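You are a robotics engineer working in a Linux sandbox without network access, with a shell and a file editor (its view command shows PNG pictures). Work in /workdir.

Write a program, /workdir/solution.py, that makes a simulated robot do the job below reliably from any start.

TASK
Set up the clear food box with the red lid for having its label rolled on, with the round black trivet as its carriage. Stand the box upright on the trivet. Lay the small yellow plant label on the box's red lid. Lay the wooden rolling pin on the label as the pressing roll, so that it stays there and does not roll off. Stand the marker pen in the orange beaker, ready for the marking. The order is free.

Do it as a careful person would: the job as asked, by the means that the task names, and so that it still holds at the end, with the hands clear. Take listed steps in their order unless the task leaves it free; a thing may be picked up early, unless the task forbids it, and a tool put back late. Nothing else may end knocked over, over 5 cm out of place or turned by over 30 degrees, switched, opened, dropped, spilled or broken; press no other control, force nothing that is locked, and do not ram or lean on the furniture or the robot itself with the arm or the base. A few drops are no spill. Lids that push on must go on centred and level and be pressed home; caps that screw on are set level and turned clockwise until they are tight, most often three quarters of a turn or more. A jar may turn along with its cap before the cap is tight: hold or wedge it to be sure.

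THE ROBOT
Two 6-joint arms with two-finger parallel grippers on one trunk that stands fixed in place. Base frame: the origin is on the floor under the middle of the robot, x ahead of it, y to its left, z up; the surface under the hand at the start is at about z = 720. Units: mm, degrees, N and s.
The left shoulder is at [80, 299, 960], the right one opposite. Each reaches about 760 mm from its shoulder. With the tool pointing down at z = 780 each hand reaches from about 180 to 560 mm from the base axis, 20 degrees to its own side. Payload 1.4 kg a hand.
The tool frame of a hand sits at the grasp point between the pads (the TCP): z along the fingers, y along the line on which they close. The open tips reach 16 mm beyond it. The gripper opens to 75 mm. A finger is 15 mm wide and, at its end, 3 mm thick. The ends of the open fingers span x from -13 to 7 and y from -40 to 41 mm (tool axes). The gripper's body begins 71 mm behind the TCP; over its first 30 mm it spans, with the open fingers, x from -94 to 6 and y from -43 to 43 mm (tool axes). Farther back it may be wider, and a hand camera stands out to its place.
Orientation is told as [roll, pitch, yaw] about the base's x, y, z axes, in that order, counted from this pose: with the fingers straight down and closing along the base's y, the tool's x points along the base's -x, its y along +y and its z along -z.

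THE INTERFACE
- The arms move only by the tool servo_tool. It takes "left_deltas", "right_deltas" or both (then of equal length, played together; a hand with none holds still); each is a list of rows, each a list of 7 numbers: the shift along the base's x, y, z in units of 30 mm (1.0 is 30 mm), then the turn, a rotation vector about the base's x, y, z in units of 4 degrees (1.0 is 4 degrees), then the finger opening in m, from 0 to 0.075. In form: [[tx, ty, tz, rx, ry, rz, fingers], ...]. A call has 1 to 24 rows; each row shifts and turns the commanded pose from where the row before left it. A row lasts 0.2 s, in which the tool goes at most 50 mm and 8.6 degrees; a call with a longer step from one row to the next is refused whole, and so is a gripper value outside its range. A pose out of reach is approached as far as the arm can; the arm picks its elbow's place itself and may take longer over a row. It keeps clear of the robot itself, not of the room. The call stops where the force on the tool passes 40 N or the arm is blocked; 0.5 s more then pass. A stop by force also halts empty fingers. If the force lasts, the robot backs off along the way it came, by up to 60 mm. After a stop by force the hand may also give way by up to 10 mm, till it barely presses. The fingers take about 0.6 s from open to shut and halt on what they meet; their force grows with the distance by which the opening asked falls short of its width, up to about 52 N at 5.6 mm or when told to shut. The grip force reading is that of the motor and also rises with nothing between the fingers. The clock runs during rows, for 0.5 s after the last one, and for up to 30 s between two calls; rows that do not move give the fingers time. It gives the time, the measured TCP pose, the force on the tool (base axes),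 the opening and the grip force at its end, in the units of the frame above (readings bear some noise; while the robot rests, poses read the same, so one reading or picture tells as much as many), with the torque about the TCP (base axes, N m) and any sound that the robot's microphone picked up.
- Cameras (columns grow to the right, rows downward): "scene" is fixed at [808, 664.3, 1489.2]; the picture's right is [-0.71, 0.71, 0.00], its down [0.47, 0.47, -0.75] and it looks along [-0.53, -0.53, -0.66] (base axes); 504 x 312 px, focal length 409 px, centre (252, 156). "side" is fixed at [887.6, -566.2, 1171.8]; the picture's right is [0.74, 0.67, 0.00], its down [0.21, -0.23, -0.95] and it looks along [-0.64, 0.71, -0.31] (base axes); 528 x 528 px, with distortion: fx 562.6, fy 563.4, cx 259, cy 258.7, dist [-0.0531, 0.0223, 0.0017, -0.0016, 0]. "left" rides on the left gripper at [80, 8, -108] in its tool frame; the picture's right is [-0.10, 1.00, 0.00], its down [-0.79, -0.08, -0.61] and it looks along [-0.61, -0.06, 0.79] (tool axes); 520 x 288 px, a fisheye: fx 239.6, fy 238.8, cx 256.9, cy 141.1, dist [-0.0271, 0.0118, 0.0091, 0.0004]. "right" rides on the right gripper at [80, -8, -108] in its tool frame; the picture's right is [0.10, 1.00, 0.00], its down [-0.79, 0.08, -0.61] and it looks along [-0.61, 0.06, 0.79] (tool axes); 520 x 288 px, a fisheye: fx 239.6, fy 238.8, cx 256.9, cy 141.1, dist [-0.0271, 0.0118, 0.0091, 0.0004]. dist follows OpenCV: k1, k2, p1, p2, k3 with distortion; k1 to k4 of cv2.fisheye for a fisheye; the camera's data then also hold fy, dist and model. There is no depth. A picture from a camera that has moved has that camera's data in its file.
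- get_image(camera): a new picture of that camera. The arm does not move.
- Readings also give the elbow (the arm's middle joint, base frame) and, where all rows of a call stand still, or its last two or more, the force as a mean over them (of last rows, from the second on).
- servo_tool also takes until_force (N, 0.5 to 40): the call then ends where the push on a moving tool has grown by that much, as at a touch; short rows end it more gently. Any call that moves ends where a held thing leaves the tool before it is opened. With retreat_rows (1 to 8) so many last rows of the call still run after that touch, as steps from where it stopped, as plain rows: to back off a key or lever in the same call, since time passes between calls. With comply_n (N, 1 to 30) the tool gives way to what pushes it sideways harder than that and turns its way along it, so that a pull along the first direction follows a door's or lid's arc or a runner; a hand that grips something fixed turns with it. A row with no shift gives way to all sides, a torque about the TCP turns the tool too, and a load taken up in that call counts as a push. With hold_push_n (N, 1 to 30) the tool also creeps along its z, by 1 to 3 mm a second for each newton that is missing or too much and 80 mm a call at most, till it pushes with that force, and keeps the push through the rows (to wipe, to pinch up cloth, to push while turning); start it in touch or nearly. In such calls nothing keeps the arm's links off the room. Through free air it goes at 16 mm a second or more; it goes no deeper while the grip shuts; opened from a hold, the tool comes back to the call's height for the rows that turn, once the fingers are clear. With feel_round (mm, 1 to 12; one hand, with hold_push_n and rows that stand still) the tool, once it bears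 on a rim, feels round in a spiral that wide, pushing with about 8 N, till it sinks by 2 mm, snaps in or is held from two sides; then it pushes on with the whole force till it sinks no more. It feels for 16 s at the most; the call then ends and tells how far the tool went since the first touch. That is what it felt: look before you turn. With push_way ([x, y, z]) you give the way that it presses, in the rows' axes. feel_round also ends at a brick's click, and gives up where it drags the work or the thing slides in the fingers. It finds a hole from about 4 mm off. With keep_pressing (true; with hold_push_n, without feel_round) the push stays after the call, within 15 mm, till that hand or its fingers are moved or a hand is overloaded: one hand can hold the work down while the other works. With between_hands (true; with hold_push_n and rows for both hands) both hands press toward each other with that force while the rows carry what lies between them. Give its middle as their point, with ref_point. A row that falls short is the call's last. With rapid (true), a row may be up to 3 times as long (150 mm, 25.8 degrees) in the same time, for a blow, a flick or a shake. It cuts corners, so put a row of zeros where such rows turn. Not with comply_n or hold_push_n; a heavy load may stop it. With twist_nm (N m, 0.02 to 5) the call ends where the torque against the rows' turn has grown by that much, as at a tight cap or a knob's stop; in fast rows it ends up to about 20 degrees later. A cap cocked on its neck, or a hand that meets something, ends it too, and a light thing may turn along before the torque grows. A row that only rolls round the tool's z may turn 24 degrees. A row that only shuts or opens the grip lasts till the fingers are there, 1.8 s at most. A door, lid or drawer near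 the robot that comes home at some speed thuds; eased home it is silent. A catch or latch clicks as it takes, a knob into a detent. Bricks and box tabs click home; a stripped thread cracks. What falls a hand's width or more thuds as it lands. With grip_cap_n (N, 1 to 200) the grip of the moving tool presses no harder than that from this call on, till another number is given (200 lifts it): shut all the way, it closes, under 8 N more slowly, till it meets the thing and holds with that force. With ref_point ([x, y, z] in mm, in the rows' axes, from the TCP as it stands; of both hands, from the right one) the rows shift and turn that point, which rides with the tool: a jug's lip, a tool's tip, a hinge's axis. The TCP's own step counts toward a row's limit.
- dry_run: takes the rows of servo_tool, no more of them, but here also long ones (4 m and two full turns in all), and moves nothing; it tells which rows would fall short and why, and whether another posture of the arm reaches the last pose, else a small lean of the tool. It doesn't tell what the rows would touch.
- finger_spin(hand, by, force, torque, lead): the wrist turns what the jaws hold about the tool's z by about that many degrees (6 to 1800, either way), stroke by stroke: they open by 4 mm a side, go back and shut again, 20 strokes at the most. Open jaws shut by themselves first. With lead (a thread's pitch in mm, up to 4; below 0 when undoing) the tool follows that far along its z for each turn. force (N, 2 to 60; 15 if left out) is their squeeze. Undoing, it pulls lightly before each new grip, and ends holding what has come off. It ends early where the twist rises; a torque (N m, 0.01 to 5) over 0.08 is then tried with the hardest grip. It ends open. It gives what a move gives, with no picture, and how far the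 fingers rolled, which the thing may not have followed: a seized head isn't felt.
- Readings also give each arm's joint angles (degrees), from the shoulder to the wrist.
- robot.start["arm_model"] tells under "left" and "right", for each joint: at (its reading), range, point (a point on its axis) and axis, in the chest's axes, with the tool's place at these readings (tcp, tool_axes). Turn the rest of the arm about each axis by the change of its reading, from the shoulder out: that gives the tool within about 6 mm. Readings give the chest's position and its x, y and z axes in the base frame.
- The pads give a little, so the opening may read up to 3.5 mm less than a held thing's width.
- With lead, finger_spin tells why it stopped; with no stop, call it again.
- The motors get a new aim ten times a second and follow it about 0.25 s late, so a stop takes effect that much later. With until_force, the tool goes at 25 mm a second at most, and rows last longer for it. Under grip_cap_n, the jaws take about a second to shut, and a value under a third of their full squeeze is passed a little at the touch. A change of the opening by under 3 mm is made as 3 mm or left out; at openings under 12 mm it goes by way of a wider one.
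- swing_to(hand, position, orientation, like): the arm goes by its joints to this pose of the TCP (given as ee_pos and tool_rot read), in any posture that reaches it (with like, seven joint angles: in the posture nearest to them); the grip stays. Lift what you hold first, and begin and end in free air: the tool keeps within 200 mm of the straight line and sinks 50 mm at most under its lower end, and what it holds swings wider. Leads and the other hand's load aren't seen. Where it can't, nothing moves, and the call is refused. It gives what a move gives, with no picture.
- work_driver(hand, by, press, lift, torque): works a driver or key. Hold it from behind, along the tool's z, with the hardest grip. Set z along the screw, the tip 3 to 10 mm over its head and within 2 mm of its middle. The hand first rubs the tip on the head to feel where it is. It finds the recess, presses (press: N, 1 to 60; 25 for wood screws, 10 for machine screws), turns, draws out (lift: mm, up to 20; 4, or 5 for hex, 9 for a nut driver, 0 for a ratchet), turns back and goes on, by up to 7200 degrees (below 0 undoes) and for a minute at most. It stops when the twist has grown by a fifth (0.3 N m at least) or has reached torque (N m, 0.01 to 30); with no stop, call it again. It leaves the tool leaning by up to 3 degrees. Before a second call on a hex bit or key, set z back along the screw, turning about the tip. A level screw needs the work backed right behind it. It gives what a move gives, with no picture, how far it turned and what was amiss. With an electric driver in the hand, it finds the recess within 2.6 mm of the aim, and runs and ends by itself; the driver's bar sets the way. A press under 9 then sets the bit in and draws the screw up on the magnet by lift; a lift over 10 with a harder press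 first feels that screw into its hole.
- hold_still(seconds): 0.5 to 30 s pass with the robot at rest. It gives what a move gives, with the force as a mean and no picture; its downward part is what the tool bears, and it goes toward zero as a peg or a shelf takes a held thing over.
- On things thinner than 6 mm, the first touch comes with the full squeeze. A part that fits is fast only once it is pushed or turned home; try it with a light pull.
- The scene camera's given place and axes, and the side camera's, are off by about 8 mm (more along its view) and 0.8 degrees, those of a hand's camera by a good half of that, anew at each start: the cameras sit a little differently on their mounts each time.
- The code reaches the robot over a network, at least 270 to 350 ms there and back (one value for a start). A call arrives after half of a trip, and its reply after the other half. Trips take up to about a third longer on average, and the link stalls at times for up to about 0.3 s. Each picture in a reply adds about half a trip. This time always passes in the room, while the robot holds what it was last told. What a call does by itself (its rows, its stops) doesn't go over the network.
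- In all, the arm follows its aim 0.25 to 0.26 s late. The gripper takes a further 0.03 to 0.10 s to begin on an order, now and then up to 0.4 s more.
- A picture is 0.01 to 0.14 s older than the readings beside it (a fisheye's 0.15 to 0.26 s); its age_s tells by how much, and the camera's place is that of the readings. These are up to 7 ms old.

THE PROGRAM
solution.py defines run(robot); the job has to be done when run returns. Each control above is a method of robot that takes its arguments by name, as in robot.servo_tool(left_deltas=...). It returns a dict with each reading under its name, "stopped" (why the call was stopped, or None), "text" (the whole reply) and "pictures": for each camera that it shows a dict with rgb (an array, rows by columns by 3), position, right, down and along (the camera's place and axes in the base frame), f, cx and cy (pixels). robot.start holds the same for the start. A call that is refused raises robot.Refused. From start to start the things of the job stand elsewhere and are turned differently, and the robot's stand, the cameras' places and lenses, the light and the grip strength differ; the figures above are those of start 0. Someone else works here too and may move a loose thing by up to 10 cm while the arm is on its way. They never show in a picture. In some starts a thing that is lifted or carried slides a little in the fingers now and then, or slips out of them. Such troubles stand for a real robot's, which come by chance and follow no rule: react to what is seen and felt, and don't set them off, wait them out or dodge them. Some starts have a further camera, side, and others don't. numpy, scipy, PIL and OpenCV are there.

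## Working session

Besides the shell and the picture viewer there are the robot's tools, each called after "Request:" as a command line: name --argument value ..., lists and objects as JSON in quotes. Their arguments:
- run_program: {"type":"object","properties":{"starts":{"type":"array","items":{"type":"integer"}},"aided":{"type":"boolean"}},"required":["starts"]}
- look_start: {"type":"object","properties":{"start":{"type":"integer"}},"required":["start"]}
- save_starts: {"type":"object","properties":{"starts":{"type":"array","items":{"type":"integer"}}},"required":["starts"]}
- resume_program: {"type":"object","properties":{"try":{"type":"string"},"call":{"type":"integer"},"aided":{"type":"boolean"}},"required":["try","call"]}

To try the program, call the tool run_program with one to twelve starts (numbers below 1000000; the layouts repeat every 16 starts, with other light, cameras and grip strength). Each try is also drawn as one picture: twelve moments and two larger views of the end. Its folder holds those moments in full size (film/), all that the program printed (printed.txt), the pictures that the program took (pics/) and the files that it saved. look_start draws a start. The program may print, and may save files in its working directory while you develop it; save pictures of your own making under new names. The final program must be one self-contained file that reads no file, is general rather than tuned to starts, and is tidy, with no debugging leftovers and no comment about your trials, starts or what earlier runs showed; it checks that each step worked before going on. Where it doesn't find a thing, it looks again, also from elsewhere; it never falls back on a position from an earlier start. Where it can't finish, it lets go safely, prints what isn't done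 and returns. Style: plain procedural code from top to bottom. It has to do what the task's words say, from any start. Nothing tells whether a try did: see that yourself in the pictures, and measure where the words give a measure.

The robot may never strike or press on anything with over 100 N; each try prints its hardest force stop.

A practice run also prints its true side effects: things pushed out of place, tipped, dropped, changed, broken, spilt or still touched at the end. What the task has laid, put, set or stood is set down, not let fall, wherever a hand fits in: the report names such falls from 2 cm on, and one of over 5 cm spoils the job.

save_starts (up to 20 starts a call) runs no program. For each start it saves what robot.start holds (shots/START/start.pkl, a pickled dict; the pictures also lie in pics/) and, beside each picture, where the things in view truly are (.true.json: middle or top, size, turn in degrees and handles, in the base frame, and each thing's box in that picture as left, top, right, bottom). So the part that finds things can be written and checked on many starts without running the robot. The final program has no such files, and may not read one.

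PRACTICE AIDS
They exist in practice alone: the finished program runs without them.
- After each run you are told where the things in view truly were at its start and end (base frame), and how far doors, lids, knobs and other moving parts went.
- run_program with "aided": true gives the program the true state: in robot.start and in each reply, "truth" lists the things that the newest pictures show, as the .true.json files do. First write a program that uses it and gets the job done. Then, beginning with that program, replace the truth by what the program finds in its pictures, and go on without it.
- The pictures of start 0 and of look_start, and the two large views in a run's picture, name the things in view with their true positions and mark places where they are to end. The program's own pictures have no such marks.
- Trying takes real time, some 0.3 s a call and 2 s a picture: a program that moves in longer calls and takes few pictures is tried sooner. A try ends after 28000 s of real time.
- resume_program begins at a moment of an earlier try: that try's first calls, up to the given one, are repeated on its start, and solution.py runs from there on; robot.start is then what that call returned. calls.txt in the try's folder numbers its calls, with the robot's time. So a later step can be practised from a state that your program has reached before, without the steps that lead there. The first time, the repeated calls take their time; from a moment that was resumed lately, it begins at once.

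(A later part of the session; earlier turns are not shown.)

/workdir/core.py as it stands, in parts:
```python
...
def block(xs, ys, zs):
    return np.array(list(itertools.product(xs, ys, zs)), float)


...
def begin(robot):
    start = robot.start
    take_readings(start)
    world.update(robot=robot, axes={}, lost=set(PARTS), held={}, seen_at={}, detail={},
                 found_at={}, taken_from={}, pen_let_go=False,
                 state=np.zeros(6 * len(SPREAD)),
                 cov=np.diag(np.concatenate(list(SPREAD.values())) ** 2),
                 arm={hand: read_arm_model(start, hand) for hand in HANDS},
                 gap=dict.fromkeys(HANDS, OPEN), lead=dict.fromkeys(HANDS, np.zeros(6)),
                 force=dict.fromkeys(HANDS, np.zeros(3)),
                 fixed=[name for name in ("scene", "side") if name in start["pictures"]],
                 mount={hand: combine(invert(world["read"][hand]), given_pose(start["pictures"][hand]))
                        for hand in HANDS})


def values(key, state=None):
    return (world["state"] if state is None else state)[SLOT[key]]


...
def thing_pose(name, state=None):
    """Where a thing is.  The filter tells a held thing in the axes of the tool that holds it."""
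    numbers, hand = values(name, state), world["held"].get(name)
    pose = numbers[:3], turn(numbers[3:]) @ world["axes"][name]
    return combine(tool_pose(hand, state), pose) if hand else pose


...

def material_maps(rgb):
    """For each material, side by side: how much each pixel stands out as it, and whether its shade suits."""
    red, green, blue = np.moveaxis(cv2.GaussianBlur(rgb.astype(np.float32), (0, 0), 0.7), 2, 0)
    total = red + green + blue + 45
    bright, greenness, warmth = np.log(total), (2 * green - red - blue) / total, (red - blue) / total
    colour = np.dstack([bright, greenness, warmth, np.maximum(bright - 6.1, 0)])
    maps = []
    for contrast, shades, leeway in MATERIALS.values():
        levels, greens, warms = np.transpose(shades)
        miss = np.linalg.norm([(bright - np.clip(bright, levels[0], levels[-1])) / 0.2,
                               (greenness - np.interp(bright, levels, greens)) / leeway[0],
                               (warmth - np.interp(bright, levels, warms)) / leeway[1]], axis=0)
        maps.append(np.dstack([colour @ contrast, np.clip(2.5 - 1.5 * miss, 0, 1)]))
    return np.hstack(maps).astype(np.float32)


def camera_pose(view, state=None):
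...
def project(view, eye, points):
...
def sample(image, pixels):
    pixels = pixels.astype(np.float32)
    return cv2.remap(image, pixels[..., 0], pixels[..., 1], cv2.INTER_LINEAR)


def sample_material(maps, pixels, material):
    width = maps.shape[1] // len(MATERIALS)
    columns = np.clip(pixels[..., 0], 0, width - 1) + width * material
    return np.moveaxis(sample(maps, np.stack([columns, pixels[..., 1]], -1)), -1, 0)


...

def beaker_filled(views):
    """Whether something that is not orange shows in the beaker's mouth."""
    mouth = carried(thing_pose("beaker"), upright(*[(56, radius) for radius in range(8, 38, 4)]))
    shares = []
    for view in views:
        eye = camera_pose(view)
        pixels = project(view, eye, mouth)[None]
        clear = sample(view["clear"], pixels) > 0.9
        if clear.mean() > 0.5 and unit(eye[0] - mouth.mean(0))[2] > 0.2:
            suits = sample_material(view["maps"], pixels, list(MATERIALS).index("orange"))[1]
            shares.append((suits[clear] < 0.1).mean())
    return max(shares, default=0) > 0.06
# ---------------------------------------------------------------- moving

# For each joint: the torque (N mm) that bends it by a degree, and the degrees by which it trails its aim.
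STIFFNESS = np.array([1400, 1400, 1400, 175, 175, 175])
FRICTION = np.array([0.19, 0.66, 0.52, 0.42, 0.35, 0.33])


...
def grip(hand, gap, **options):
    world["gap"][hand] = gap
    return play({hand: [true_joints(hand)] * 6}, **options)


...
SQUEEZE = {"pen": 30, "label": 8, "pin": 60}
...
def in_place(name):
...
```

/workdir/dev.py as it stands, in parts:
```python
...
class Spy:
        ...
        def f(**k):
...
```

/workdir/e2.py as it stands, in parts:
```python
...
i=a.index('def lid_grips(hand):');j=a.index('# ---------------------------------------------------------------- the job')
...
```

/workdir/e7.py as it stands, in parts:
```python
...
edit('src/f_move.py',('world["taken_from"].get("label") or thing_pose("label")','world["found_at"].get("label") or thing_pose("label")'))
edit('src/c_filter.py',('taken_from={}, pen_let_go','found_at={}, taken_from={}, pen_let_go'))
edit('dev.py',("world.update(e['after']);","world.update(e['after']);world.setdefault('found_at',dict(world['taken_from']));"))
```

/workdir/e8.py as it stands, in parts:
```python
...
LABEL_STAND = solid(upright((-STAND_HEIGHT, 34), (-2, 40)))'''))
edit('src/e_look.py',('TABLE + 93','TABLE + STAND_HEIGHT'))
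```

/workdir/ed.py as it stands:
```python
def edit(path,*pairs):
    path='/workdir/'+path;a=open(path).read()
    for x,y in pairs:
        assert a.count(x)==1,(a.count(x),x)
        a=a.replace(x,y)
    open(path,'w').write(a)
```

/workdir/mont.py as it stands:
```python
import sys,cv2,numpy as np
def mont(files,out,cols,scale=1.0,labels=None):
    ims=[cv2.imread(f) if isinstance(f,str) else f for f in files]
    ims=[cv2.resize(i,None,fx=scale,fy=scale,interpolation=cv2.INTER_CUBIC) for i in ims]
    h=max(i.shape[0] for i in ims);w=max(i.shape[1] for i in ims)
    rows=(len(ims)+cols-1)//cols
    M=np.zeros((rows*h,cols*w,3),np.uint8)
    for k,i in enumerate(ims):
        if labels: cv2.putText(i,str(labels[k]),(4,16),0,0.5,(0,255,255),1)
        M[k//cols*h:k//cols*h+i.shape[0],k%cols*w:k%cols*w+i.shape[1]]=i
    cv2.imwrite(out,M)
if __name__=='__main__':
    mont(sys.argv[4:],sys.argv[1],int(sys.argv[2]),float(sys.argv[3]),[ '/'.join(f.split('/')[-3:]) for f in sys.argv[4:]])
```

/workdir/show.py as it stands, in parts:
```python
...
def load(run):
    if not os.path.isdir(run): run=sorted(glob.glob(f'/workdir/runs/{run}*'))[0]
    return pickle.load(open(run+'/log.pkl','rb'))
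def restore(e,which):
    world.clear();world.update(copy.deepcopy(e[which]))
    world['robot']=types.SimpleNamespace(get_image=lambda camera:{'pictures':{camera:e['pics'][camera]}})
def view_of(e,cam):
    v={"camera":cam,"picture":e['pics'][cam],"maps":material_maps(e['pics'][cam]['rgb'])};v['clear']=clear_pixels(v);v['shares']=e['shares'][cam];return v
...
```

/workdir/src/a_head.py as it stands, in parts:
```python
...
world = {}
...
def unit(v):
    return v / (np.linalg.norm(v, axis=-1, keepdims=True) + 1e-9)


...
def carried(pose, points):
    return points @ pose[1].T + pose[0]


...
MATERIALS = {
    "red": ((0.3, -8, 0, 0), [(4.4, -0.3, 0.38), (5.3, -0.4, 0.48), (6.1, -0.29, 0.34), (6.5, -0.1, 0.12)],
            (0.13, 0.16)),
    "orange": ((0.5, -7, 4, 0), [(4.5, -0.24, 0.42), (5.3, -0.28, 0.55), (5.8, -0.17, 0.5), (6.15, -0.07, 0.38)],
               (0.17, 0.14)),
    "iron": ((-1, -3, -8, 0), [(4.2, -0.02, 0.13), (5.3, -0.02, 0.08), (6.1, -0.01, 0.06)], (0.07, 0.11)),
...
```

```bash
cd /workdir && cat src/g_steps.py
```

```text
# ---------------------------------------------------------------- carrying with one hand

SUPPORT = {"pen": "beaker", "box": "trivet", "label": "box", "pin": "box"}
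WIDTH = {"pen": 17, "label": 11, "pin": 55.5}
OPENING = {"pen": 32, "label": 32, "pin": 74}
# The openings by which a thing is let go: small ones, lest a finger nudge it or drag the box.
LET_GO = {"pen": (21, 32), "label": (16,), "pin": (60, 74)}
SQUEEZE = {"pen": 30, "label": 8, "pin": 60}
WEIGHT = {"pen": 0, "label": 0, "pin": 5}
RISE = {"pen": 140, "label": 60, "pin": 60}
# What the fingers may meet in taking or putting a thing.
TOUCHED = {"pen": ["pen", "table"], "label": ["label", "table", "stand", "box"],
           "pin": ["pin", "table", "box", "label"]}
# Below this ease it is better to lay a thing aside and take it in another grip.
FAIR = 0.55


def tip_height(tool, gap):
    return min(carried(tool, corners)[:, 2].min() for corners, _ in hand_solids(gap)[:2])


def pinch(name, along, axes, floor):
    """A grip at a point along a thing, as deep as may be with the open fingertips not below `floor`."""
    tool = np.array([along, 0.0, 0.0]), axes
    return backed(tool, max(floor - tip_height(tool, OPENING[name]), 0) / -axes[2, 2])


def pen_grips(sideways=(0,), alongs=(50,), leans=(-20, -10, 0)):
    """Grips on the pen.  The usual ones lie near an end, so that it can be upended into the beaker."""
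    return [pinch("pen", along * level(end)[0], leaning(end, lean, side), -10)
            for side, along, lean, end in itertools.product(sideways, alongs, leans, (0, 180))]


def grips(name):
    """Poses of the tool, in a thing's own axes, in which it may be taken to its support."""
    if name == "pen":
        return pen_grips((0, -10, 10))
    if name == "label":
        return [pinch(name, 0, leaning(end, lean), -6) for lean in (30, 20, 40, 10, 0) for end in (0, 180)]
    return [pinch(name, 0, leaning(end, lean, sideways), -23)
            for sideways, lean, end in itertools.product((0, -10, 10, -20, 20), (15, 25, 0), (0, 180))]


def settings(name, hold):
    """Poses, in the axes of its support, in which a thing may be let go from this grip; the best come first.

    The label's head has to lie on the rim at one end of the lid: the pin, which lies along the lid
    from rim to rim, then bears on it and has no slope to roll down.
    """
    if name == "pen":
        slants = [(turn([0, 0, towards]) @ turn([0, end * (90 - tilt), 0]), towards)
                  for tilt, towards, end in itertools.product((10, 20), range(0, 360, 20), (1, -1))]
        return [((67.5 * abs(axes[2, 0]) - 41) * UP - 4 * level(towards), axes) for axes, towards in slants]
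    if name == "label":
        poses = [(72 * level(end) - HEAD[0] * level(end + askew), from_angles(roll, 0, end + askew))
                 for askew, roll, end in itertools.product((0, -10, 10, -20, 20), (0, -10, 10), (0, 180))]
        return [shifted(pose, (TOP - min(tip_height(combine(pose, hold), 16), -5)) * UP) for pose in poses]
    label = lying_on("label", "box")[0]
    return [(label * [0.7, 0.7, 0] + 46 * UP, from_angles(roll, 0, end))
            for roll, end in itertools.product((0, -10, 10, -20, 20), (0, 180))]


def lying_on(name, support):
    return combine(invert(thing_pose(support)), thing_pose(name))


def ease_of(hand, name, thing, hold, rise):
    """How easily a hand has a thing at this pose in this grip, lifts it, and draws back from it."""
    tool = combine(thing, hold)
    return ease(hand, [tool, shifted(tool, rise * UP), backed(tool, 80)], OPENING[name], TOUCHED[name])


def best_setting(hand, name, hold):
    """How easily a thing is put on its support from this grip, and in what pose."""
    best, options = (-9, None), settings(name, hold)
    for rank, setting in enumerate(options):
        if best[0] < 1 - 0.1 * rank / len(options):
            worth = ease_of(hand, name, combine(thing_pose(SUPPORT[name]), setting), hold, RISE[name])
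            best = better(best, (worth - 0.1 * rank / len(options), setting))
    return best


def best_grip(name):
    """The hand and grip with which a thing is most easily both taken and put."""
    rated = [(ease_of(hand, name, thing_pose(name), hold, 50), hand, hold)
             for hold, hand in itertools.product(grips(name), HANDS)]
    best = 0, None, None
    for worth, hand, hold in sorted(rated, key=lambda option: -option[0]):
        if min(worth, 0.9) > best[0]:
            best = better(best, (min(worth, best_setting(hand, name, hold)[0]), hand, hold))
    if name == "pen" and best[0] < FAIR:
        any_grips = pen_grips((0, -10, 10, -20, 20), (0, -30, 30, -50, 50, -58, 58), (15, 0, 30, -15))
        for hold, hand in itertools.product(any_grips, HANDS):
            if best[0] < 0.9:
                best = better(best, (ease_of(hand, name, thing_pose(name), hold, 50), hand, hold))
    return best[1:]


def better_rest(hand):
    """A free spot on the table for the held pen, from where it can be taken in a grip that suits the beaker."""
    home, around, held = world["taken_from"]["pen"], obstacles(["table"]), invert(grip_of("pen"))
    suiting = [(other, hold) for other, hold in itertools.product(HANDS, pen_grips())
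               if best_setting(other, "pen", hold)[0] > FAIR + 0.1]
    best = FAIR, None
    for shift, angle in itertools.product(shifts((40, 80, 120), 60), range(0, 360, 20)):
        rest = home[0] + shift, turn([0, 0, angle])
        if suiting and best[0] < 0.9 and clearance(rest, SOLIDS["pen"], around) > 15:
            worth = ease_of(hand, "pen", rest, held, 50)
            if worth > best[0]:
                worth = min(worth, max(ease_of(other, "pen", rest, hold, 50) for other, hold in suiting))
                best = better(best, (worth, rest))
    return best[1]


def lose(name):
    """A thing has left the hand and has to be sought; the pen first in the beaker, if it was over that."""
    over_beaker = name == "pen" and np.linalg.norm(lying_on("pen", "beaker")[0][:2]) < 45
    set_thing(name, world["taken_from"][name])
    world["lost"].add(name)
    if over_beaker:
        world["pen_let_go"] = True
        del world["axes"][name]


def holds(hand, name):
    """Whether the thing is between the fingers.  If it has slipped out it counts as lost."""
    if name in world["held"] and abs(read_gap(hand) - WIDTH[name]) > 4:
        lose(name)
        exert({hand: np.zeros(3)})
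    return name in world["held"]


def draw_back(hand, name):
    """Open the fingers and draw them straight back."""
    for gap in LET_GO[name]:
        if world["gap"][hand] < gap:
            grip(hand, gap)
    glide({hand: backed(tool_pose(hand), 60)}, 8)


def take(hand, name, hold):
    """Pick a thing up, and tell whether the hand now holds it."""
    def goal(back):
        return {hand: backed(combine(thing_pose(name), hold), back)}

    world["gap"][hand] = OPENING[name]
    if not (travel(hand, goal(90)[hand]) and confirm(name, hand) and glide(goal(35)) and confirm(name, hand)
            and glide(goal(7), 7) and confirm(name, hand) and glide(goal(0), 4)):
        return False
    # Round a label that lies flat the fingertips now bear on the surface; more pressure would keep them from shutting.
    if name != "label" or thing_pose(name)[0][2] > TABLE + STAND_HEIGHT - 3:
        settle(goal(0))
    grip(hand, 0, grip_cap_n=SQUEEZE[name])
    world["taken_from"][name], tool = thing_pose(name), tool_pose(hand)
    world["found_at"].setdefault(name, thing_pose(name))
    within = combine(invert(tool), thing_pose(name))[0] * [1, 0, 1], hold[1].T
    set_thing(name, combine(tool, within), [2, 0.5, 2, 1.5, 3, 1.5], hand)
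    if holds(hand, name):
        exert({hand: WEIGHT[name] * UP})
        glide({hand: shifted(tool_pose(hand), 50 * UP)})
        check(look(hand), name)
    return holds(hand, name)


def put(hand, name, setting, support=None):
    """Set a held thing down in a pose on a support or on the table.  False if it had to stop on the way."""
    def goal(rise):
        thing = combine(thing_pose(support), setting) if support else setting
        return {hand: combine(shifted(thing, rise * UP), invert(grip_of(name)))}

    def sure():
        unmoved = holds(hand, name) and confirm(support or name, hand)
        return unmoved and supports_ready(name) if support else holds(hand, name)

    rise = RISE[name] if support else 50
    if not (travel(hand, goal(rise)[hand], 22) and sure()):
        return False
    for height in (rise - 25, rise / 2, 10) if rise > 100 else (rise / 2, 10):
        if not (glide(goal(height), 8) and sure()):
            glide({hand: shifted(tool_pose(hand), (rise - height) * UP)})
            return False
    glide(goal(0), 4)
    settle(goal(0))
    if WEIGHT[name]:
        touch_down(hand, 18)
    if not holds(hand, name):
        return False
    place, axes = thing_pose(name)
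    z = thing_pose(support)[0][2] + TOP + HEIGHT[name] if support else world["taken_from"][name][0][2]
    set_thing(name, (np.r_[place[:2], z], turn([0, 0, heading(axes[:, 0])])), [4, 4, 1, 0.5, 1.5, 4])
    if support == "beaker":
        lose(name)
    return True


def carry(name):
    """One attempt to bring the pen, the label or the pin to its place.  It ends with an empty hand."""
    hand, hold = best_grip(name)
    if not hand:
        return
    if take(hand, name, hold):
        rest, support = None, SUPPORT[name]
        for _ in range(4):
            if not supports_ready(name):
                look_round([support])
            if not (holds(hand, name) and supports_ready(name)):
                break
            worth, setting = best_setting(hand, name, invert(grip_of(name)))
            rest = better_rest(hand) if name == "pen" and worth < FAIR else None
            if rest or worth < 0 or put(hand, name, setting, support):
                break
        for _ in range(2):
            if holds(hand, name):
                put(hand, name, shifted(rest or world["taken_from"][name], (2 + WEIGHT[name]) * UP))
        if holds(hand, name):
            touch_down(hand, 300)
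            lose(name)
    draw_back(hand, name)


# ---------------------------------------------------------------- carrying the box between both hands

def box_ease(hand, box, hold):
    tool = combine(box, hold)
    return ease(hand, [tool, shifted(tool, 25 * UP), backed(tool, 80)], 0, ["box"])


def lid_grips(hand):
    """Poses, in the box's axes, in which shut fingers bear on this hand's end of the lid, each with its ease."""
    out = 1 if hand == "left" else -1
    end = 0 if out * thing_pose("box")[1][1, 0] > 0 else 180
    styles = [leaning(end + 180 + out * towards, lean, -out * sideways)
              for towards, lean, sideways in ((90, 15, 24), (90, 30, 24), (30, 47, 0), (15, 47, 0))]
    poses = [(88.5 * level(end) - 7 * UP - axes @ [-9, 0, 10], axes) for axes in styles]
    return [(box_ease(hand, thing_pose("box"), hold), hold) for hold in poses]


def best_stand(choices):
    """How the box is to stand on the trivet, and each hand's grip for that, out of its choices.

    It is turned or set off the middle only where other things leave too little room for it, the hands or the pin.
    """
    around, best = obstacles(["table", "trivet", "box", "pin"]), (0, None, None)
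    options = list(itertools.product(shifts((10, 20), 45), (0, -15, 15, -30, 30)))
    for rank, (shift, angle) in enumerate(options):
        stand = shift + (TOP + HEIGHT["box"]) * UP, turn([0, 0, angle]) @ world["taken_from"]["box"][1]
        box, drawback = shifted(stand, thing_pose("trivet")[0]), 0.3 * rank / len(options)
        worth = min(FAIR, clearance(box, SOLIDS["box"], around) / 14,
                    clearance(shifted(box, (TOP + HEIGHT["pin"]) * UP), SOLIDS["pin"], around) / 14)
        hold = {}
        for hand in HANDS:
            if worth - drawback > best[0]:
                rated = [(min(limit, box_ease(hand, box, one)), one) for limit, one in choices[hand]]
                worth, hold[hand] = min(worth, better(*rated)[0]), better(*rated)[1]
        best = better(best, (worth - drawback, stand, hold))
    return best[1:]


def squeeze(box, hold):
    """The forces with which the hands bear the box at this pose."""
    return {hand: 0.4 * UP - 4 * np.sign(hold[hand][0][0]) * box[1][:, 0] for hand in HANDS}


def move_box(hold):
    """Lift the squeezed box and set it down on the trivet, or else where it stood."""
    def squeezed():
        return world["force"]["left"].any() and distance(*map(tool_pose, HANDS)) > distance(*hold.values()) - 20

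    def bring(box, step):
        goals = {hand: combine(box, hold[hand]) for hand in HANDS}
        return squeezed() and glide(goals, step, squeeze(box, hold)) and squeezed()

    def over_trivet(rise):
        return shifted(stand, thing_pose("trivet")[0] + rise * UP)

    rest = home = thing_pose("box")
    set_thing("box", home, GIVE["box"], "right")
    above = shifted(home, (TOP + HEIGHT["trivet"] + 20) * UP)
    bring(above, 8)
    confirm("trivet")
    for _ in range(4):
        stand = "trivet" not in world["lost"] and best_stand({hand: [(1, hold[hand])] for hand in HANDS})[0]
        if not bring(over_trivet(20) if stand else above, 14):
            break
        if confirm("trivet") and stand and bring(over_trivet(8), 5) and confirm("trivet"):
            rest = over_trivet(0)
            break
    if rest is home:
        bring(above, 14)
    if bring(shifted(rest, -UP), 4):
        set_thing("box", (np.r_[thing_pose("box")[0][:2], rest[0][2]], rest[1]), [4, 4, 0.5, 0.2, 0.2, 4])
    else:
        lose("box")


def carry_box():
    """One attempt to stand the box on the trivet.  It is too wide for one hand, so both press on its lid's ends."""
    def outward(hand):
        return thing_pose("box")[1][:, 0] * np.sign(hold[hand][0][0])

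    def beside(out, back):
        return {hand: backed(shifted(combine(thing_pose("box"), hold[hand]), out * outward(hand)), back)
                for hand in HANDS}

    world["taken_from"]["box"], world["gap"] = thing_pose("box"), dict.fromkeys(HANDS, 0)
    hold = best_stand({hand: lid_grips(hand) for hand in HANDS})[1]
    if not (hold and all(travel(hand, beside(10, 100)[hand]) for hand in HANDS) and confirm("box")):
        return
    if glide(beside(10, 35)) and confirm("box") and glide(beside(9, 2), 7) and confirm("box"):
        settle(beside(7, 0))
        glide(beside(0, 0), 4)
        exert(squeeze(thing_pose("box"), hold))
        loosen("box", [3, 3, 0, 0, 0, 2])
        if confirm("box"):
            move_box({hand: combine(invert(thing_pose("box")), tool_pose(hand)) for hand in HANDS})
        exert(dict.fromkeys(HANDS, np.zeros(3)))
        glide({hand: shifted(tool_pose(hand), 12 * outward(hand)) for hand in HANDS}, 5)
    glide({hand: backed(tool_pose(hand), 60) for hand in HANDS})


# ---------------------------------------------------------------- the job

STEPS = {"pen": "the marker pen does not stand in the beaker", "box": "the box does not stand on the trivet",
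         "label": "the label does not lie on the lid", "pin": "the rolling pin does not lie on the label"}


def in_place(name):
    if name == "pen":
        return world["pen_let_go"]
    if {name, SUPPORT[name]} & world["lost"]:
        return False
    place, axes = lying_on(name, SUPPORT[name])
    if abs(place[2] - TOP - HEIGHT[name]) > 5:
        return False
    if name == "box":
        return np.linalg.norm(place[:2]) < 32
    if name == "pin" and "label" not in world["lost"] and abs(carried(lying_on("label", name), HEAD)[1]) > 27:
        return False
    return abs(place[0]) < 65 and abs(place[1]) < 32


def supports_ready(name):
    below = {"label": ["box"], "pin": ["box", "label"]}.get(name, [])
    return SUPPORT[name] not in world["lost"] and all(map(in_place, below))


def look_round(names):
    """Check where these things are, from other viewpoints too while one of them is not found."""
    for viewpoint in ((), (380, 160, 0, 10), (380, 440, 10, 10), (260, 240, -10, 0)):
        for hand in HANDS:
            park(hand, *viewpoint)
        views, missing = look(), False
        for name in names:
            if name == "pen" and world["pen_let_go"] and "beaker" not in world["lost"]:
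                world["pen_let_go"] = beaker_filled(views)
            if not (name == "pen" and world["pen_let_go"] or name == "label" and in_place("pin")):
                check(views, name)
                missing |= name in world["lost"]
        if not missing:
            break
    for hand in HANDS:
        park(hand)


def run(robot):
    begin(robot)
    tries = dict.fromkeys(STEPS, 0)
    while True:
        look_round(["trivet", "box", "beaker", "pin", "label", "pen"])
        undone = [name for name in STEPS if not in_place(name)]
        ready = [name for name in undone if tries[name] < 8 and name not in world["lost"] and supports_ready(name)]
        if not ready:
            break
        name = ready[0]
        tries[name] += 1
        if name == "box":
            carry_box()
        else:
            carry(name)
    print("Not done: " + "; ".join(STEPS[name] for name in undone) if undone else "Done.")
```

```bash
cd /workdir && cat t_fill.py && cat t_fill2.py && cat dev.py && cat build.py && ls runs | tr '\n' ' '
```

```text
from show import *
def shares_(views):
    mouth = carried(thing_pose("beaker"), upright(*[(56, radius) for radius in range(8, 38, 4)]))
    out={}
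    for view in views:
        eye = camera_pose(view);pixels = project(view, eye, mouth)[None];clear = sample(view["clear"], pixels) > 0.9
        if clear.mean() > 0.5 and unit(eye[0] - mouth.mean(0))[2] > 0.2:
            suits = sample_material(view["maps"], pixels, list(MATERIALS).index("orange"))[1]
            out[view['camera'][:2]]=round(float((suits[clear] < 0.1).mean()),2)
    return out
for d in sorted(sum((glob.glob(f'/workdir/runs/{a}*') for a in sys.argv[1:]),[])):
    L=load(d);r=[]
    for e in (L[0],next(e for e in L if e['before'].get('pen_let_go'))):
        restore(e,'after');r.append(shares_([view_of(e,c) for c in e['pics']]))
    print(d.split('/')[-1],'empty',max(r[0].values(),default=None),'filled',r[1])
from show import *
rows=[]
for d in sorted(sum((glob.glob(f'/workdir/runs/{a}*') for a in sys.argv[1:]),[]))[:16]:
    L=load(d);r=[]
    for cam in('scene','left'):
      for e in (L[0],next(e for e in L if e['before'].get('pen_let_go'))):
        restore(e,'after');v={'camera':cam,'picture':e['pics'][cam]};eye=camera_pose(v);c=thing_pose('beaker')[0]+45*UP
        p=project(v,eye,c);s=70*v['picture']['f']/np.linalg.norm(c-eye[0])
        M=np.array([[s/70,0,p[0]-s],[0,s/70,p[1]-s]])
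        r.append(cv2.warpAffine(v['picture']['rgb'][...,::-1].copy(),M,(140,140),flags=cv2.WARP_INVERSE_MAP|cv2.INTER_CUBIC))
    im=np.hstack(r);cv2.putText(im,d[-2:],(2,12),0,.45,(0,255,0));rows.append(im)
cv2.imwrite('v/show.png',np.hstack([np.vstack(rows[:8]),np.vstack(rows[8:16])]))
# ---- development hooks (appended to the program for practice runs only)
import pickle, time as _time, traceback as _tb
np.set_printoptions(precision=1,suppress=True,linewidth=200)
_NAMES={'lid':'box','trivet':'trivet','orange beaker':'beaker','plant label':'label','marker pen':'pen','rolling pin':'pin'}
def truths(L): return {_NAMES[t['name']]:(np.array(t['centre']),turn([0,0,t['yaw']+(90 if t['name']=='plant label' else 0)]),t.get('tilt')) for t in L or [] if t['name'] in _NAMES and (t['name']!='lid' or abs(t['size'][0]-170)<3)}
_LOG=[];_AIM={};_MOV=[];_TXT=open('dev.txt','w');_T={}
def say(*a):
    print(*a,file=_TXT,flush=True)
def snapshot(): return copy.deepcopy({k:({a:b for a,b in v.items() if a not in('pictures','truth','arm_model')} if k=='reply' else v) for k,v in world.items() if k!='robot'})
class Spy:
    def __init__(s,r): s.r=r;s.start=r.start;s.Refused=r.Refused;s.n=0
    def get_image(s,**k):
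        r=s.r.get_image(**k);s.n+=1;s.pic=r['pictures'][k['camera']];_T.update(truths(r.get('truth')));s.truth=truths(r.get('truth'));return r
    def __getattr__(s,name):
        def f(**k):
            r=getattr(s.r,name)(**k);s.n+=1
            for h in HANDS:
                a=_AIM.setdefault(h,(np.array(s.start[h+'_ee_pos']),from_angles(*s.start[h+'_tool_rot'])@FINGERS_DOWN))
                for row in k.get(h+'_deltas',[]): a=(a[0]+30*np.array(row[:3]),turn(4*np.array(row[3:6]))@a[1])
                if r['stopped'] and h+'_deltas' in k: a=(np.array(r[h+'_ee_pos']),from_angles(*r[h+'_tool_rot'])@FINGERS_DOWN)
                _AIM[h]=a
            _MOV.append(dict(n=s.n,k=k,aim=dict(_AIM),r={a:b for a,b in r.items() if a not in('pictures','truth')}))
            hs=[h for h in HANDS if h+'_deltas' in k] or HANDS
            who='<'.join(x.name for x in _tb.extract_stack()[-2:-7:-1] if x.name not in('run','play','_run','<module>'))
            say(f"#{s.n} t={r['clock']:.0f} {who}",{a:b for a,b in k.items() if 'deltas' not in a} or '',len(k.get(hs[0]+'_deltas',[])),' | '.join(f"{h[0]} {np.array(r[h+'_ee_pos'])} F{np.array(r.get(h+'_mean force',r[h+'_ft_force']))} gap {r[h+'_finger_gap']} g{r[h+'_grip_force']:.0f}" for h in hs),'STOP '+r['stopped'] if r['stopped'] else '',[ (a,b) for a,b in r.items() if 'sound' in a or 'short' in a or 'note' in a] or '')
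            extra=[l for l in r['text'].split('\n') if l.strip() and not l.startswith(('clock','left_','right_','chest','left joints allow','right joints allow',"stopped","stops so far"))]
            if extra: say('      text:',extra)
            return r
        return f
_look=look
def _err(n):
    if n in world['lost']: return 'LOST'
    if n not in _T: return ''
    e=thing_pose(n)[0]-_T[n][0]
    if n!='trivet' and 'trivet' in _T and 'trivet' not in world['lost'] and 0: e[:2]-=(thing_pose('trivet')[0]-_T['trivet'][0])[:2]
    return str(np.round(e).astype(int).tolist()).replace(' ','')
def look(hand=None):
    before=snapshot();t=_time.process_time();_T.clear();views=_look(hand);R=world['robot']
    _LOG.append(dict(n=R.n,pics={v['camera']:v['picture'] for v in views},before=before,after=snapshot(),truth=dict(_T),shares={v['camera']:v['shares'] for v in views},hand=hand))
    say(f'#{R.n} look {_time.process_time()-t:.0f}s '+' '.join(f"{n}{'*'*(n in world['held'])}:{backing([v['shares'] for v in views],n):.2f}{_err(n)}" for n in PARTS if n not in world['lost']))
    return views
_check=check
def check(views,name):
    t=_time.process_time();old=None if name in world['lost'] else thing_pose(name);_check(views,name);_LOG[-1]['after']=snapshot()
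    new=None if name in world['lost'] else thing_pose(name)
    if (old is None)!=(new is None) or old is not None and distance(old,new)>0: say(f'     check {name} {_time.process_time()-t:.0f}s CHANGED',None if old is None else old[0],'->',None if new is None else new[0],_err(name))
    elif _time.process_time()-t>2: say(f'     check {name} {_time.process_time()-t:.0f}s same',_err(name))
def _tell(f):
    def g(*a,**k):
        t=_time.process_time();r=f(*a,**k)
        if f.__name__ in('best_setting',) and _tb.extract_stack()[-2].name!='carry': return r
        say(f'  >> {f.__name__}',[x for x in a if isinstance(x,str)],f'{_time.process_time()-t:.0f}s',(r[0] if isinstance(r,tuple) else r));return r
    return g
for _f in 'best_grip best_setting better_rest take put carry carry_box beaker_filled'.split(): globals()[_f]=_tell(globals()[_f])
_draw_back=draw_back
def draw_back(hand,name):
    R=world['robot']
    if R.start.get('truth') and name in('pin','label') and name not in world['lost']:
        t=R.r.get_image(camera=hand)['truth'];R.n+=1;T=truths(t)
        if name in T and 'box' in T: say(f"  >> release {name} rel {T[name][0]-T['box'][0]} tilt {T[name][2]} box {T['box'][0]}")
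    _draw_back(hand,name)
def resume(robot,run,n):
    """take up the state that an earlier try had at its look number n"""
    e=[e for e in pickle.load(open(f'/workdir/runs/{run}/log.pkl','rb')) if e['n']<=n][-1]
    world.update(e['after']);world.setdefault('found_at',dict(world['taken_from']));world['robot']=robot;take_readings(robot.hold_still(seconds=0.5))
_run=run
def run(robot):
    try: _run(Spy(robot))
    except Exception: say(_tb.format_exc());print(_tb.format_exc()[-600:])
    finally: pickle.dump(_MOV,open('mov.pkl','wb'));pickle.dump(_LOG,open('log.pkl','wb'));say('cpu',_time.process_time())
import glob,sys
core=''.join(open(f).read() for f in sorted(glob.glob('/workdir/src/*.py'))).rstrip()+'\n'
open('/workdir/core.py','w').write(core)
mode=sys.argv[1] if len(sys.argv)>1 else 'dev'
if mode=='final': text=core
else: text=core+'\n\n'+(open(mode).read() if mode!='dev' else '')+open('/workdir/dev.py').read()
open('/workdir/solution.py','w').write(text)
002_start0 003_start2 003_start5 003_start8 006_start2 007_start2 007_start8 008_start8 009_start11 009_start2 010_start11 010_start2 011_start11 011_start2 012_start11 012_start2 012_start5 013_start11 013_start2 014_start11 014_start2 015_start11 015_start2 016_start0 016_start4 017_start0 017_start4 017_start8 017_start9 018_start11 018_start12 018_start13 018_start2 018_start5 018_start9 019_start0 020_start9 021_start1 021_start13 021_start4 021_start9 022_start4 023_start4 024_start16 024_start19 024_start22 024_start23 024_start24 024_start26 024_start30 024_start31 025_start27 025_start33 025_start35 025_start39 025_start40 025_start42 025_start45 025_start47 026_start47 027_start47 028_start47 r3_2 r3_5 r3_8 
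```

```bash
cd /workdir && cat show.py && cat > t_fill3.py <<'E'
from show import *
import pickle
data=[]
for d in sorted(sum((glob.glob(f'/workdir/runs/{a}*') for a in sys.argv[1:]),[])):
    L=load(d)
    first=next(i for i,e in enumerate(L) if e['before'].get('pen_let_go'))
    parks=[e for e in L if e['hand'] is None and not e['before']['held']]
    empt=[L[0]]+[e for e in parks if e['n']<L[first]['n']][1:2]
    full=[L[first]]+[e for e in parks if e['n']>L[first]['n']][-1:]
    for kind,es in (('empty',empt),('full',full)):
      for e in es:
        restore(e,'after')
        if 'beaker' in world['lost']: continue
        for c in e['pics']:
            v=view_of(e,c);eye=camera_pose(v)
            g=np.mgrid[-44:45:2,-44:45:2].reshape(2,-1).T
            pts=carried(thing_pose('beaker'),np.c_[g,np.full(len(g),56)])
            px=project(v,eye,pts)[None]
            data.append(dict(run=d.split('/')[-1],n=e['n'],kind=kind,cam=c,r=np.linalg.norm(g,axis=1),clear=sample(v['clear'],px)[0],elev=unit(eye[0]-pts.mean(0))[2],
               rgb=sample(cv2.GaussianBlur(v['picture']['rgb'].astype(np.float32),(0,0),0.7),px)[0],
               suits={m:sample_material(v['maps'],px,k)[1][0] for k,m in enumerate(MATERIALS)}))
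pickle.dump(data,open('fill.pkl','wb'))
E
python3 build.py dev && python3 t_fill3.py 021 024 025 && cat > t_fill4.py <<'E'
import pickle,numpy as np,collections
D=pickle.load(open('fill.pkl','rb'))
def metric(d,R):
    m=(d['r']<=R);c=m&(d['clear']>0.9)
    if c.sum()/m.sum()<0.5 or d['elev']<0.2: return None
    rgb=d['rgb'][c];tot=rgb.sum(1)+45;b=np.log(tot);g=(2*rgb[:,1]-rgb[:,0]-rgb[:,2])/tot;w=(rgb[:,0]-rgb[:,2])/tot
    s={k:v[c] for k,v in d['suits'].items()}
    return dict(black=((s['black']>0.5)&(s['orange']<0.1)&(b<5.8)).mean(),notor=(s['orange']<0.1).mean(),cold=(w<0.2).mean(),cd=((w<0.22)&(b<5.9)).mean())
for R in (36,):
  by=collections.defaultdict(dict)
  for d in D:
    m=metric(d,R)
    if m: by[(d['kind'],d['run'],d['n'])][d['cam']]=m
  for k in sorted(by): print(*k,' | '.join(f"{c[:2]} "+' '.join(f'{100*x:3.0f}' for x in m.values()) for c,m in sorted(by[k].items(),key=lambda i:i[0] not in('scene',))))
E
python3 t_fill4.py
```

```text
"""python3 show.py run n:cam,... (n or cam may be *) [scale] [cols]: model edges over the logged pictures"""
import sys,os,pickle,types,glob
os.environ['OMP_NUM_THREADS']='1';os.environ['OPENBLAS_NUM_THREADS']='1'
import core
from core import *
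from mont import mont
np.set_printoptions(precision=1,suppress=True,linewidth=200)
def load(run):
    if not os.path.isdir(run): run=sorted(glob.glob(f'/workdir/runs/{run}*'))[0]
    return pickle.load(open(run+'/log.pkl','rb'))
def restore(e,which):
    world.clear();world.update(copy.deepcopy(e[which]))
    world['robot']=types.SimpleNamespace(get_image=lambda camera:{'pictures':{camera:e['pics'][camera]}})
def view_of(e,cam):
    v={"camera":cam,"picture":e['pics'][cam],"maps":material_maps(e['pics'][cam]['rgb'])};v['clear']=clear_pixels(v);v['shares']=e['shares'][cam];return v
def draw(e,cam,scale=2,gain=True):
    v=view_of(e,cam);rgb=v['picture']['rgb'][...,::-1]
    if gain: rgb=(255*(rgb/255.)**0.7).astype(np.uint8)
    img=cv2.resize(rgb,None,fx=scale,fy=scale,interpolation=cv2.INTER_CUBIC)
    names=sorted(set(world['axes'])-world['lost'])+['fingers']*(cam in HANDS)
    if names:
        px,nr,mat,own,shown,_=edge_model(v,names,world['state'],False)
        off,cl=nearest_edges(v,px,nr,mat,2)
        for p,s,o,c in zip(px,shown,off,cl):
            if np.abs(p).max()<3000:
                col=(255,128,0) if not s else (0,255,0) if c>.5 and abs(o)<1.3 else (0,255,255) if c>.15 and abs(o)<1.3 else (255,0,255)
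                cv2.circle(img,tuple(np.round(((p+.5)*scale-.5)*16).astype(int).tolist()),20,col,-1,cv2.LINE_AA,4)
    return img[int(216*scale):] if cam=='side' else img
if __name__=='__main__':
    L=load(sys.argv[1]);sel=[x.split(':') for x in sys.argv[2].split(',')];scale=float(sys.argv[3]);ims=[];lab=[]
    for e in L:
        for cam in e['pics']:
            if any(n in('*',str(e['n'])) and c in('*',cam) for n,c in sel):
                restore(e,'after');ims.append(draw(e,cam,scale));lab.append(f"#{e['n']} {cam} "+' '.join(f'{k[:3]}:{x[0]:.1f}/{x[1]:.1f}' for k,x in e['shares'][cam].items()))
    mont(ims,'/workdir/v/show.png',int(sys.argv[4]),1,lab)
empty 021_start1 8 sc   0   0   0   0 | le   0   0   0   0 | si   0   0   0   0
empty 021_start13 8 sc   0  25  26   0 | si   0   0   0   0
empty 021_start13 73 sc   0  26  25   0 | le   0   0   0   0 | si   0   0   0   0
empty 021_start4 8 sc   0  30  31   0 | le   0   0   0   0 | ri   0   0   0   0 | si   0   0   0   0
empty 021_start9 8 sc   0   0   0   0 | le   0   0   0   0 | ri   0   0   0   0 | si   0   0   0   0
empty 024_start16 8 sc   0   2   0   0 | ri   0   0   0   0 | si   0   0   0   0
empty 024_start19 8 sc   0  17   0   0 | le   0   0   0   0 | ri   0   0   0   0 | si   0   0   0   0
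empty 024_start22 8 sc   0   0   0   0 | le   0   0   0   0 | ri   0   0   0   0 | si   0   0   0   0
empty 024_start22 74 sc   0   0   0   0 | le   0   0   0   0 | ri   0   0   0   0 | si   0   1   0   0
empty 024_start23 8 sc   0  14  14   0 | le   0   0   0   0 | si   0   0   1   0
empty 024_start23 32 sc   0  15  14   0 | si   0   0   1   0
empty 024_start24 8 sc   0  28  28   0 | le   0   0   0   0 | si   0   0   0   0
empty 024_start26 8 sc   0   0   0   0 | le   0   0   0   0 | si   0   8   0   0
empty 024_start30 8 sc   0  43   0   0 | le   0   0   0   0 | ri   0   0   0   0 | si   0   0   0   0
empty 024_start31 8 sc   0   0   0   0 | si   0   0   0   0
empty 025_start27 8 sc   0   0   0   0 | le   0   0   0   0 | ri   0   0   0   0 | si   0   1   0   0
empty 025_start27 77 sc   0   0   0   0 | le   0   0   0   0 | ri   0   0   0   0 | si   0   1   0   0
empty 025_start33 8 sc   0   0   0   0 | le   0   0   0   0 | ri   0   0   0   0 | si   0  59   0   0
empty 025_start35 8 sc   0   8   9   0 | le   0   0   0   0 | ri   0   0   0   0 | si   0   2   0   0
empty 025_start39 8 sc   0   0   0   0 | le   0   0   0   0 | si   0   0   0   0
empty 025_start40 8 sc   0  25  35   0 | le   0   0   0   0 | si   0   0   0   0
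empty 025_start42 8 sc   0   5   0   0 | le   0   0   0   0 | si   0   0   0   0
empty 025_start45 8 sc   0  16  25   0 | si   0   2   0   0
empty 025_start45 74 sc   0  16  25   0 | le   0   0   0   0 | si   0   4   0   0
empty 025_start47 8 sc   0   0   0   0 | si   0   0   0   0
full 021_start1 86 sc   4  10   9   6 | le   0  32  32   0 | si   5  22  15   7
full 021_start1 289 sc   5  11  10   6 | le   0  32  32   1 | si   5  22  16   7
full 021_start13 196 sc   4  22  20   6 | le  19  25  21  21 | si  11  13  10  11
full 021_start13 408 sc   5  22  21   7 | le  18  25  20  21 | si  12  15  11  12
full 021_start4 83 sc   2  28  29   3 | le   0  30  30   2 | ri   0  15  16   0 | si   0  25  26   0
full 021_start4 295 sc   2  28  30   3 | le   0  29  30   2 | si   0  25  26   0
full 021_start9 85 sc   7  15  11  12 | le   0  29  29   2 | ri   0   1   2   0 | si  17  22  18  20
full 021_start9 294 sc   7  16  12  12 | le   1  30  29   2 | ri   0  13  15   0 | si  17  23  19  20
full 024_start16 83 sc   2  16  17   2 | ri   0  38  39   0 | si   0  12  11   0
full 024_start16 289 sc   2  17  17   2 | ri   0  42  42   0 | si   0  14  12   0
full 024_start19 84 sc   4  11   6   5 | le   8  18  15  11 | ri  13  20  10  11 | si   6   9   5   6
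full 024_start19 294 sc   5  10   7   6 | le   8  18  15  11 | ri  12  18  10  11 | si   6   9   5   7
full 024_start22 151 sc  11  20  16  16 | ri   2  18   1   4 | si   9  14  10  10
full 024_start22 363 sc  11  21  17  16 | ri   4  21   5   7 | si   9  13   9  10
full 024_start23 180 sc   4  18  18   4 | si   9  20  15   8
full 024_start23 508 sc   4  18  18   5 | si   8  19  15   7
full 024_start24 88 sc   3  28  29   4 | le   0  26  27   0 | si   2  12  12   3
full 024_start24 302 sc   4  29  30   5 | le   0  32  33   1 | si   3  13  13   4
full 024_start26 84 sc   6  15  11   8 | le  14  20  15  17 | si   4   7   4   3
full 024_start26 294 sc   6  15  11   9 | le  15  21  15  16 | si   4   8   4   4
full 024_start30 84 sc   1  12  12   2 | le   0  20  22   0 | ri   0  28  36   0 | si   9  16  14   9
full 024_start30 293 sc   1  12  11   2 | le   0  22  21   0 | ri   0  28  37   0 | si   9  16  14   8
full 024_start31 82 sc   6  13  10  10 | le  12  20  14  16 | si   6   9   7   7
full 024_start31 297 sc   7  14  11  11 | le  13  21  14  16 | si   7  10   7   8
full 025_start27 155 sc   3  11  10  10 | le   0  30  29   1 | ri   0  11  13   0 | si  17  26  18  17
full 025_start27 365 sc   3  11  11  10 | le   0  31  29   1 | ri   0  11  14   0 | si  16  26  18  17
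full 025_start33 87 sc   2  13  10   3 | le   0  31  31   1 | ri   0   0   0   0 | si   0  14  15   1
full 025_start33 298 sc   2  13  12   3 | le   0  33  32   1 | si   1  14  15   1
full 025_start35 86 sc   4  22  19   8 | le   8  16  14  11 | ri   8  17  10  12 | si  10  11   9  10
full 025_start35 293 sc   5  23  19   8 | le   9  17  14  12 | ri  11  23  14  15 | si  10  12   9  10
full 025_start39 85 sc   4  11   5   7 | si  14  16  15  15
full 025_start39 291 sc   5  11   6   7 | si  15  17  15  16
full 025_start40 84 sc   5  40  38  13 | le  19  29  22  21 | si   8  11   9  10
full 025_start40 294 sc   5  40  38  14 | le  19  26  21  21 | si   8  11   9  10
full 025_start42 85 sc   5   8   5   6 | le  16  26  20  18 | si   3   3   1   2
full 025_start42 298 sc   5   8   6   6 | le  15  25  19  17 | si   4   4   3   3
full 025_start45 151 sc   6  31  32   8 | le  19  28  20  21 | si   6  16  16   9
full 025_start45 366 sc   7  31  32   8 | le  20  28  21  22 | si   6  16  16   9
full 025_start47 86 sc  10  24  22  11 | le  19  30  21  20 | si   6   9   5   6
full 025_start47 301 sc  11  24  22  12 | le  19  30  20  21 | si   6   9   5   6
```

```bash
cd /workdir && cat > t_fill4.py <<'E'
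import pickle,numpy as np,collections
D=pickle.load(open('fill.pkl','rb'))
def metric(d,R,W,B):
    m=(d['r']<=R);c=m&(d['clear']>0.9)
    if c.sum()/m.sum()<0.5 or d['elev']<0.2: return None
    rgb=d['rgb'][c];tot=rgb.sum(1)+45;b=np.log(tot);g=(2*rgb[:,1]-rgb[:,0]-rgb[:,2])/tot;w=(rgb[:,0]-rgb[:,2])/tot
    return ((w<W)&(b<B)).mean()
for R in (34,36,38,40):
 for W in (0.18,0.22,0.26):
  for B in (5.7,5.9,6.1):
   by=collections.defaultdict(dict)
   for d in D:
    m=metric(d,R,W,B)
    if m is not None and d['cam']!='side': by[(d['kind'],d['run'],d['n'])][d['cam']]=m
   e=sorted(max(v.values()) for k,v in by.items() if k[0]=='empty');f=sorted(max(v.values()) for k,v in by.items() if k[0]=='full')
   es=max(m for d in D if d['kind']=='empty' and d['cam']=='side' for m in [metric(d,R,W,B)] if m is not None)
   print(R,W,B,'empty',np.round(100*np.array(e[-3:]),1),'side',round(100*es,1),'full',np.round(100*np.array(f[:6]),1))
E
python3 t_fill4.py
```

```text
34 0.18 5.7 empty [0. 0. 0.] side 0.0 full [0.7 0.8 0.9 1.  1.1 1.1]
34 0.18 5.9 empty [0. 0. 0.] side 0.0 full [1.3 1.4 1.4 1.7 1.8 1.8]
34 0.18 6.1 empty [0.7 1.  1. ] side 0.0 full [2.  2.2 2.4 2.6 3.1 3.2]
34 0.22 5.7 empty [0. 0. 0.] side 0.0 full [1.1 1.2 1.2 1.2 1.3 1.6]
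34 0.22 5.9 empty [0.  0.2 0.2] side 0.0 full [1.7 1.9 1.9 2.3 2.7 2.9]
34 0.22 6.1 empty [1.3 1.6 1.9] side 0.2 full [3.4 3.7 3.8 4.  4.3 4.8]
34 0.26 5.7 empty [0.  0.  0.1] side 0.0 full [1.1 1.6 1.6 1.6 1.9 2. ]
34 0.26 5.9 empty [0.4 0.7 0.8] side 0.4 full [2.  2.4 2.7 3.4 3.4 3.7]
34 0.26 6.1 empty [2.1 2.4 2.8] side 1.0 full [4.  4.9 5.  5.8 5.8 6.2]
36 0.18 5.7 empty [0. 0. 0.] side 0.0 full [0.6 0.7 0.9 1.  1.1 1.2]
36 0.18 5.9 empty [0. 0. 0.] side 0.0 full [1.2 1.3 1.7 1.7 2.  2.3]
36 0.18 6.1 empty [0.6 0.9 0.9] side 0.0 full [1.8 2.  2.5 2.9 3.3 3.5]
36 0.22 5.7 empty [0. 0. 0.] side 0.0 full [1.3 1.3 1.3 1.7 1.7 1.9]
36 0.22 5.9 empty [0.  0.2 0.2] side 0.0 full [2.1 2.2 2.3 2.4 2.7 2.8]
36 0.22 6.1 empty [1.2 1.4 1.7] side 0.5 full [3.7 3.7 3.7 3.7 4.6 5.1]
36 0.26 5.7 empty [0.  0.  0.1] side 0.0 full [1.6 1.7 2.  2.  2.3 2.5]
36 0.26 5.9 empty [0.4 0.6 0.7] side 0.4 full [2.8 2.8 3.4 3.6 4.1 4.2]
36 0.26 6.1 empty [2.  2.3 2.6] side 1.4 full [4.4 5.2 5.4 5.7 5.8 6.7]
38 0.18 5.7 empty [0. 0. 0.] side 0.0 full [0.5 0.6 0.9 1.  1.2 1.2]
38 0.18 5.9 empty [0. 0. 0.] side 0.0 full [1.1 1.2 1.7 1.8 2.5 2.8]
38 0.18 6.1 empty [0.5 0.8 0.8] side 0.0 full [1.6 1.8 2.5 3.1 3.3 3.9]
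38 0.22 5.7 empty [0. 0. 0.] side 0.0 full [1.2 1.3 1.3 1.7 1.7 1.8]
38 0.22 5.9 empty [0.  0.2 0.2] side 0.2 full [2.2 2.4 2.4 2.5 2.7 3. ]
38 0.22 6.1 empty [1.1 1.2 1.5] side 0.6 full [3.3 3.4 3.6 3.7 5.1 5.4]
38 0.26 5.7 empty [0.  0.  0.1] side 0.1 full [1.6 1.7 1.9 2.6 2.7 2.7]
38 0.26 5.9 empty [0.4 0.5 0.6] side 0.4 full [2.9 3.4 3.8 4.  4.1 4.1]
38 0.26 6.1 empty [1.9 2.1 2.4] side 1.6 full [4.3 5.1 5.3 5.3 6.2 7. ]
40 0.18 5.7 empty [0. 0. 0.] side 0.0 full [0.5 0.6 1.  1.  1.1 1.2]
40 0.18 5.9 empty [0. 0. 0.] side 0.0 full [1.  1.  1.6 1.7 2.8 3.1]
40 0.18 6.1 empty [0.5 0.7 0.7] side 0.3 full [1.4 1.6 2.3 2.9 3.5 4.1]
40 0.22 5.7 empty [0. 0. 0.] side 0.0 full [1.2 1.2 1.4 1.5 1.5 1.7]
40 0.22 5.9 empty [0.  0.2 0.2] side 0.2 full [2.1 2.2 2.2 2.2 3.1 3.3]
40 0.22 6.1 empty [1.  1.1 1.4] side 1.0 full [2.9 3.  3.7 3.9 5.5 5.6]
40 0.26 5.7 empty [0.  0.  0.1] side 0.1 full [1.4 1.7 1.8 2.5 2.6 2.6]
40 0.26 5.9 empty [0.3 0.5 0.6] side 0.7 full [2.9 3.7 3.7 3.7 3.7 4.2]
40 0.26 6.1 empty [1.8 1.9 2.2] side 2.0 full [4.5 5.  5.1 5.4 6.6 7. ]
```

```bash
cd /workdir && cat > e9.py <<'E'
from ed import edit
edit('src/g_steps.py',
('''    grip(hand, 0, grip_cap_n=SQUEEZE[name])
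''','''    if not grip(hand, 0, grip_cap_n=SQUEEZE[name]):
        grip(hand, 0)
'''),
('''        world["pen_let_go"] = True
        del world["axes"][name]
''','''        world["pen"] = "let go"
        del world["axes"][name]
'''),
('''        return world["pen_let_go"]
''','''        return world["pen"] == "in the beaker" and "beaker" not in world["lost"]
'''),
('''            if name == "pen" and world["pen_let_go"] and "beaker" not in world["lost"]:
                world["pen_let_go"] = beaker_filled(views)
            if not (name == "pen" and world["pen_let_go"] or name == "label" and in_place("pin")):
''','''            if name == "pen" and world["pen"] == "let go" and name in world["lost"] and beaker_filled(views):
                world["pen"] = "in the beaker"
            if not (name == "pen" and in_place("pen") or name == "label" and in_place("pin")):
'''))
edit('src/c_filter.py',('pen_let_go=False','pen="outside"'))
edit('src/d_vision.py',
('''def material_maps(rgb):
    """For each material, side by side: how much each pixel stands out as it, and whether its shade suits."""
    red, green, blue = np.moveaxis(cv2.GaussianBlur(rgb.astype(np.float32), (0, 0), 0.7), 2, 0)
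    total = red + green + blue + 45
    bright, greenness, warmth = np.log(total), (2 * green - red - blue) / total, (red - blue) / total
''','''def colours(rgb):
    red, green, blue = np.moveaxis(cv2.GaussianBlur(rgb.astype(np.float32), (0, 0), 0.7), 2, 0)
    total = red + green + blue + 45
    return np.log(total), (2 * green - red - blue) / total, (red - blue) / total


def material_maps(rgb):
    """For each material, side by side: how much each pixel stands out as it, and whether its shade suits."""
    bright, greenness, warmth = colours(rgb)
'''))
s=open('src/e_look.py').read()
s=s[:s.index('def beaker_filled')]+'''def beaker_filled(views):
    """Whether a black end of the pen shows in the beaker's mouth."""
    if "beaker" in world["lost"]:
        return False
    grid = block(range(-36, 37, 2), range(-36, 37, 2), (56,))
    mouth = carried(thing_pose("beaker"), grid[np.hypot(grid[:, 0], grid[:, 1]) <= 36])
    shares = []
    for view in views:
        eye = camera_pose(view)
        pixels = project(view, eye, mouth)[None]
        clear = sample(view["clear"], pixels) > 0.9
        if clear.mean() > 0.5 and unit(eye[0] - mouth.mean(0))[2] > 0.2:
            bright, _, warmth = (sample(plane, pixels)[clear] for plane in colours(view["picture"]["rgb"]))
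            shares.append(((bright < 5.9) & (warmth < 0.22)).mean())
    return max(shares, default=0) > 0.008


'''
open('src/e_look.py','w').write(s)
E
python3 e9.py && python3 build.py dev && cat > t_fill.py <<'E'
from show import *
for d in sorted(sum((glob.glob(f'/workdir/runs/{a}*') for a in sys.argv[1:]),[])):
    L=load(d);r=[]
    for e in (L[0],next(e for e in L if e['before'].get('pen_let_go') or e['before'].get('pen','outside')!='outside')):
        restore(e,'after');r.append(beaker_filled([view_of(e,c) for c in e['pics']]))
    print(d.split('/')[-1],r)
E
python3 t_fill.py 021 024 025 | awk '{print $2,$3}' | sort | uniq -c; awk 'length>118' core.py; cat brief.py
```

```text
     20 [np.False_, np.True_]
    # Round a label that lies flat the fingertips now bear on the surface; more pressure would keep them from shutting.
"""python3 brief.py RUN: short account of each try of a run"""
import sys,glob,re
for d in sorted(glob.glob(f'/workdir/runs/{sys.argv[1]}*')):
    print('==',d.split('/')[-1],open(d+'/printed.txt').read().strip()[-300:])
    L=open(d+'/dev.txt').read().split('\n');out=[]
    for i,l in enumerate(L):
        if 'CHANGED' in l and 'None ->' in l and i<14: continue
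        if l.startswith('  >>'):
            if any(k in l for k in('best_grip','carry','beaker_filled')) and 'False' not in l and 'grip' not in l: continue
            out.append(re.sub(r"[\[\]']|(\.\d\d)\d+",lambda m:m.group(1) or '',l[5:]).replace('best_',''))
        elif 'CHANGED' in l or 'STOP' in l or 'Traceback' in l or 'Error' in l: out.append('\n   '+re.sub(' +',' ',l)[:220]+'\n  ')
        elif 'text:' in l: out.append('\n   '+L[i-1][:40]+l.strip()[:200]+'\n  ')
        elif l.startswith('cpu'): out.append(l[:8])
    print('  ',' | '.join(out))
```

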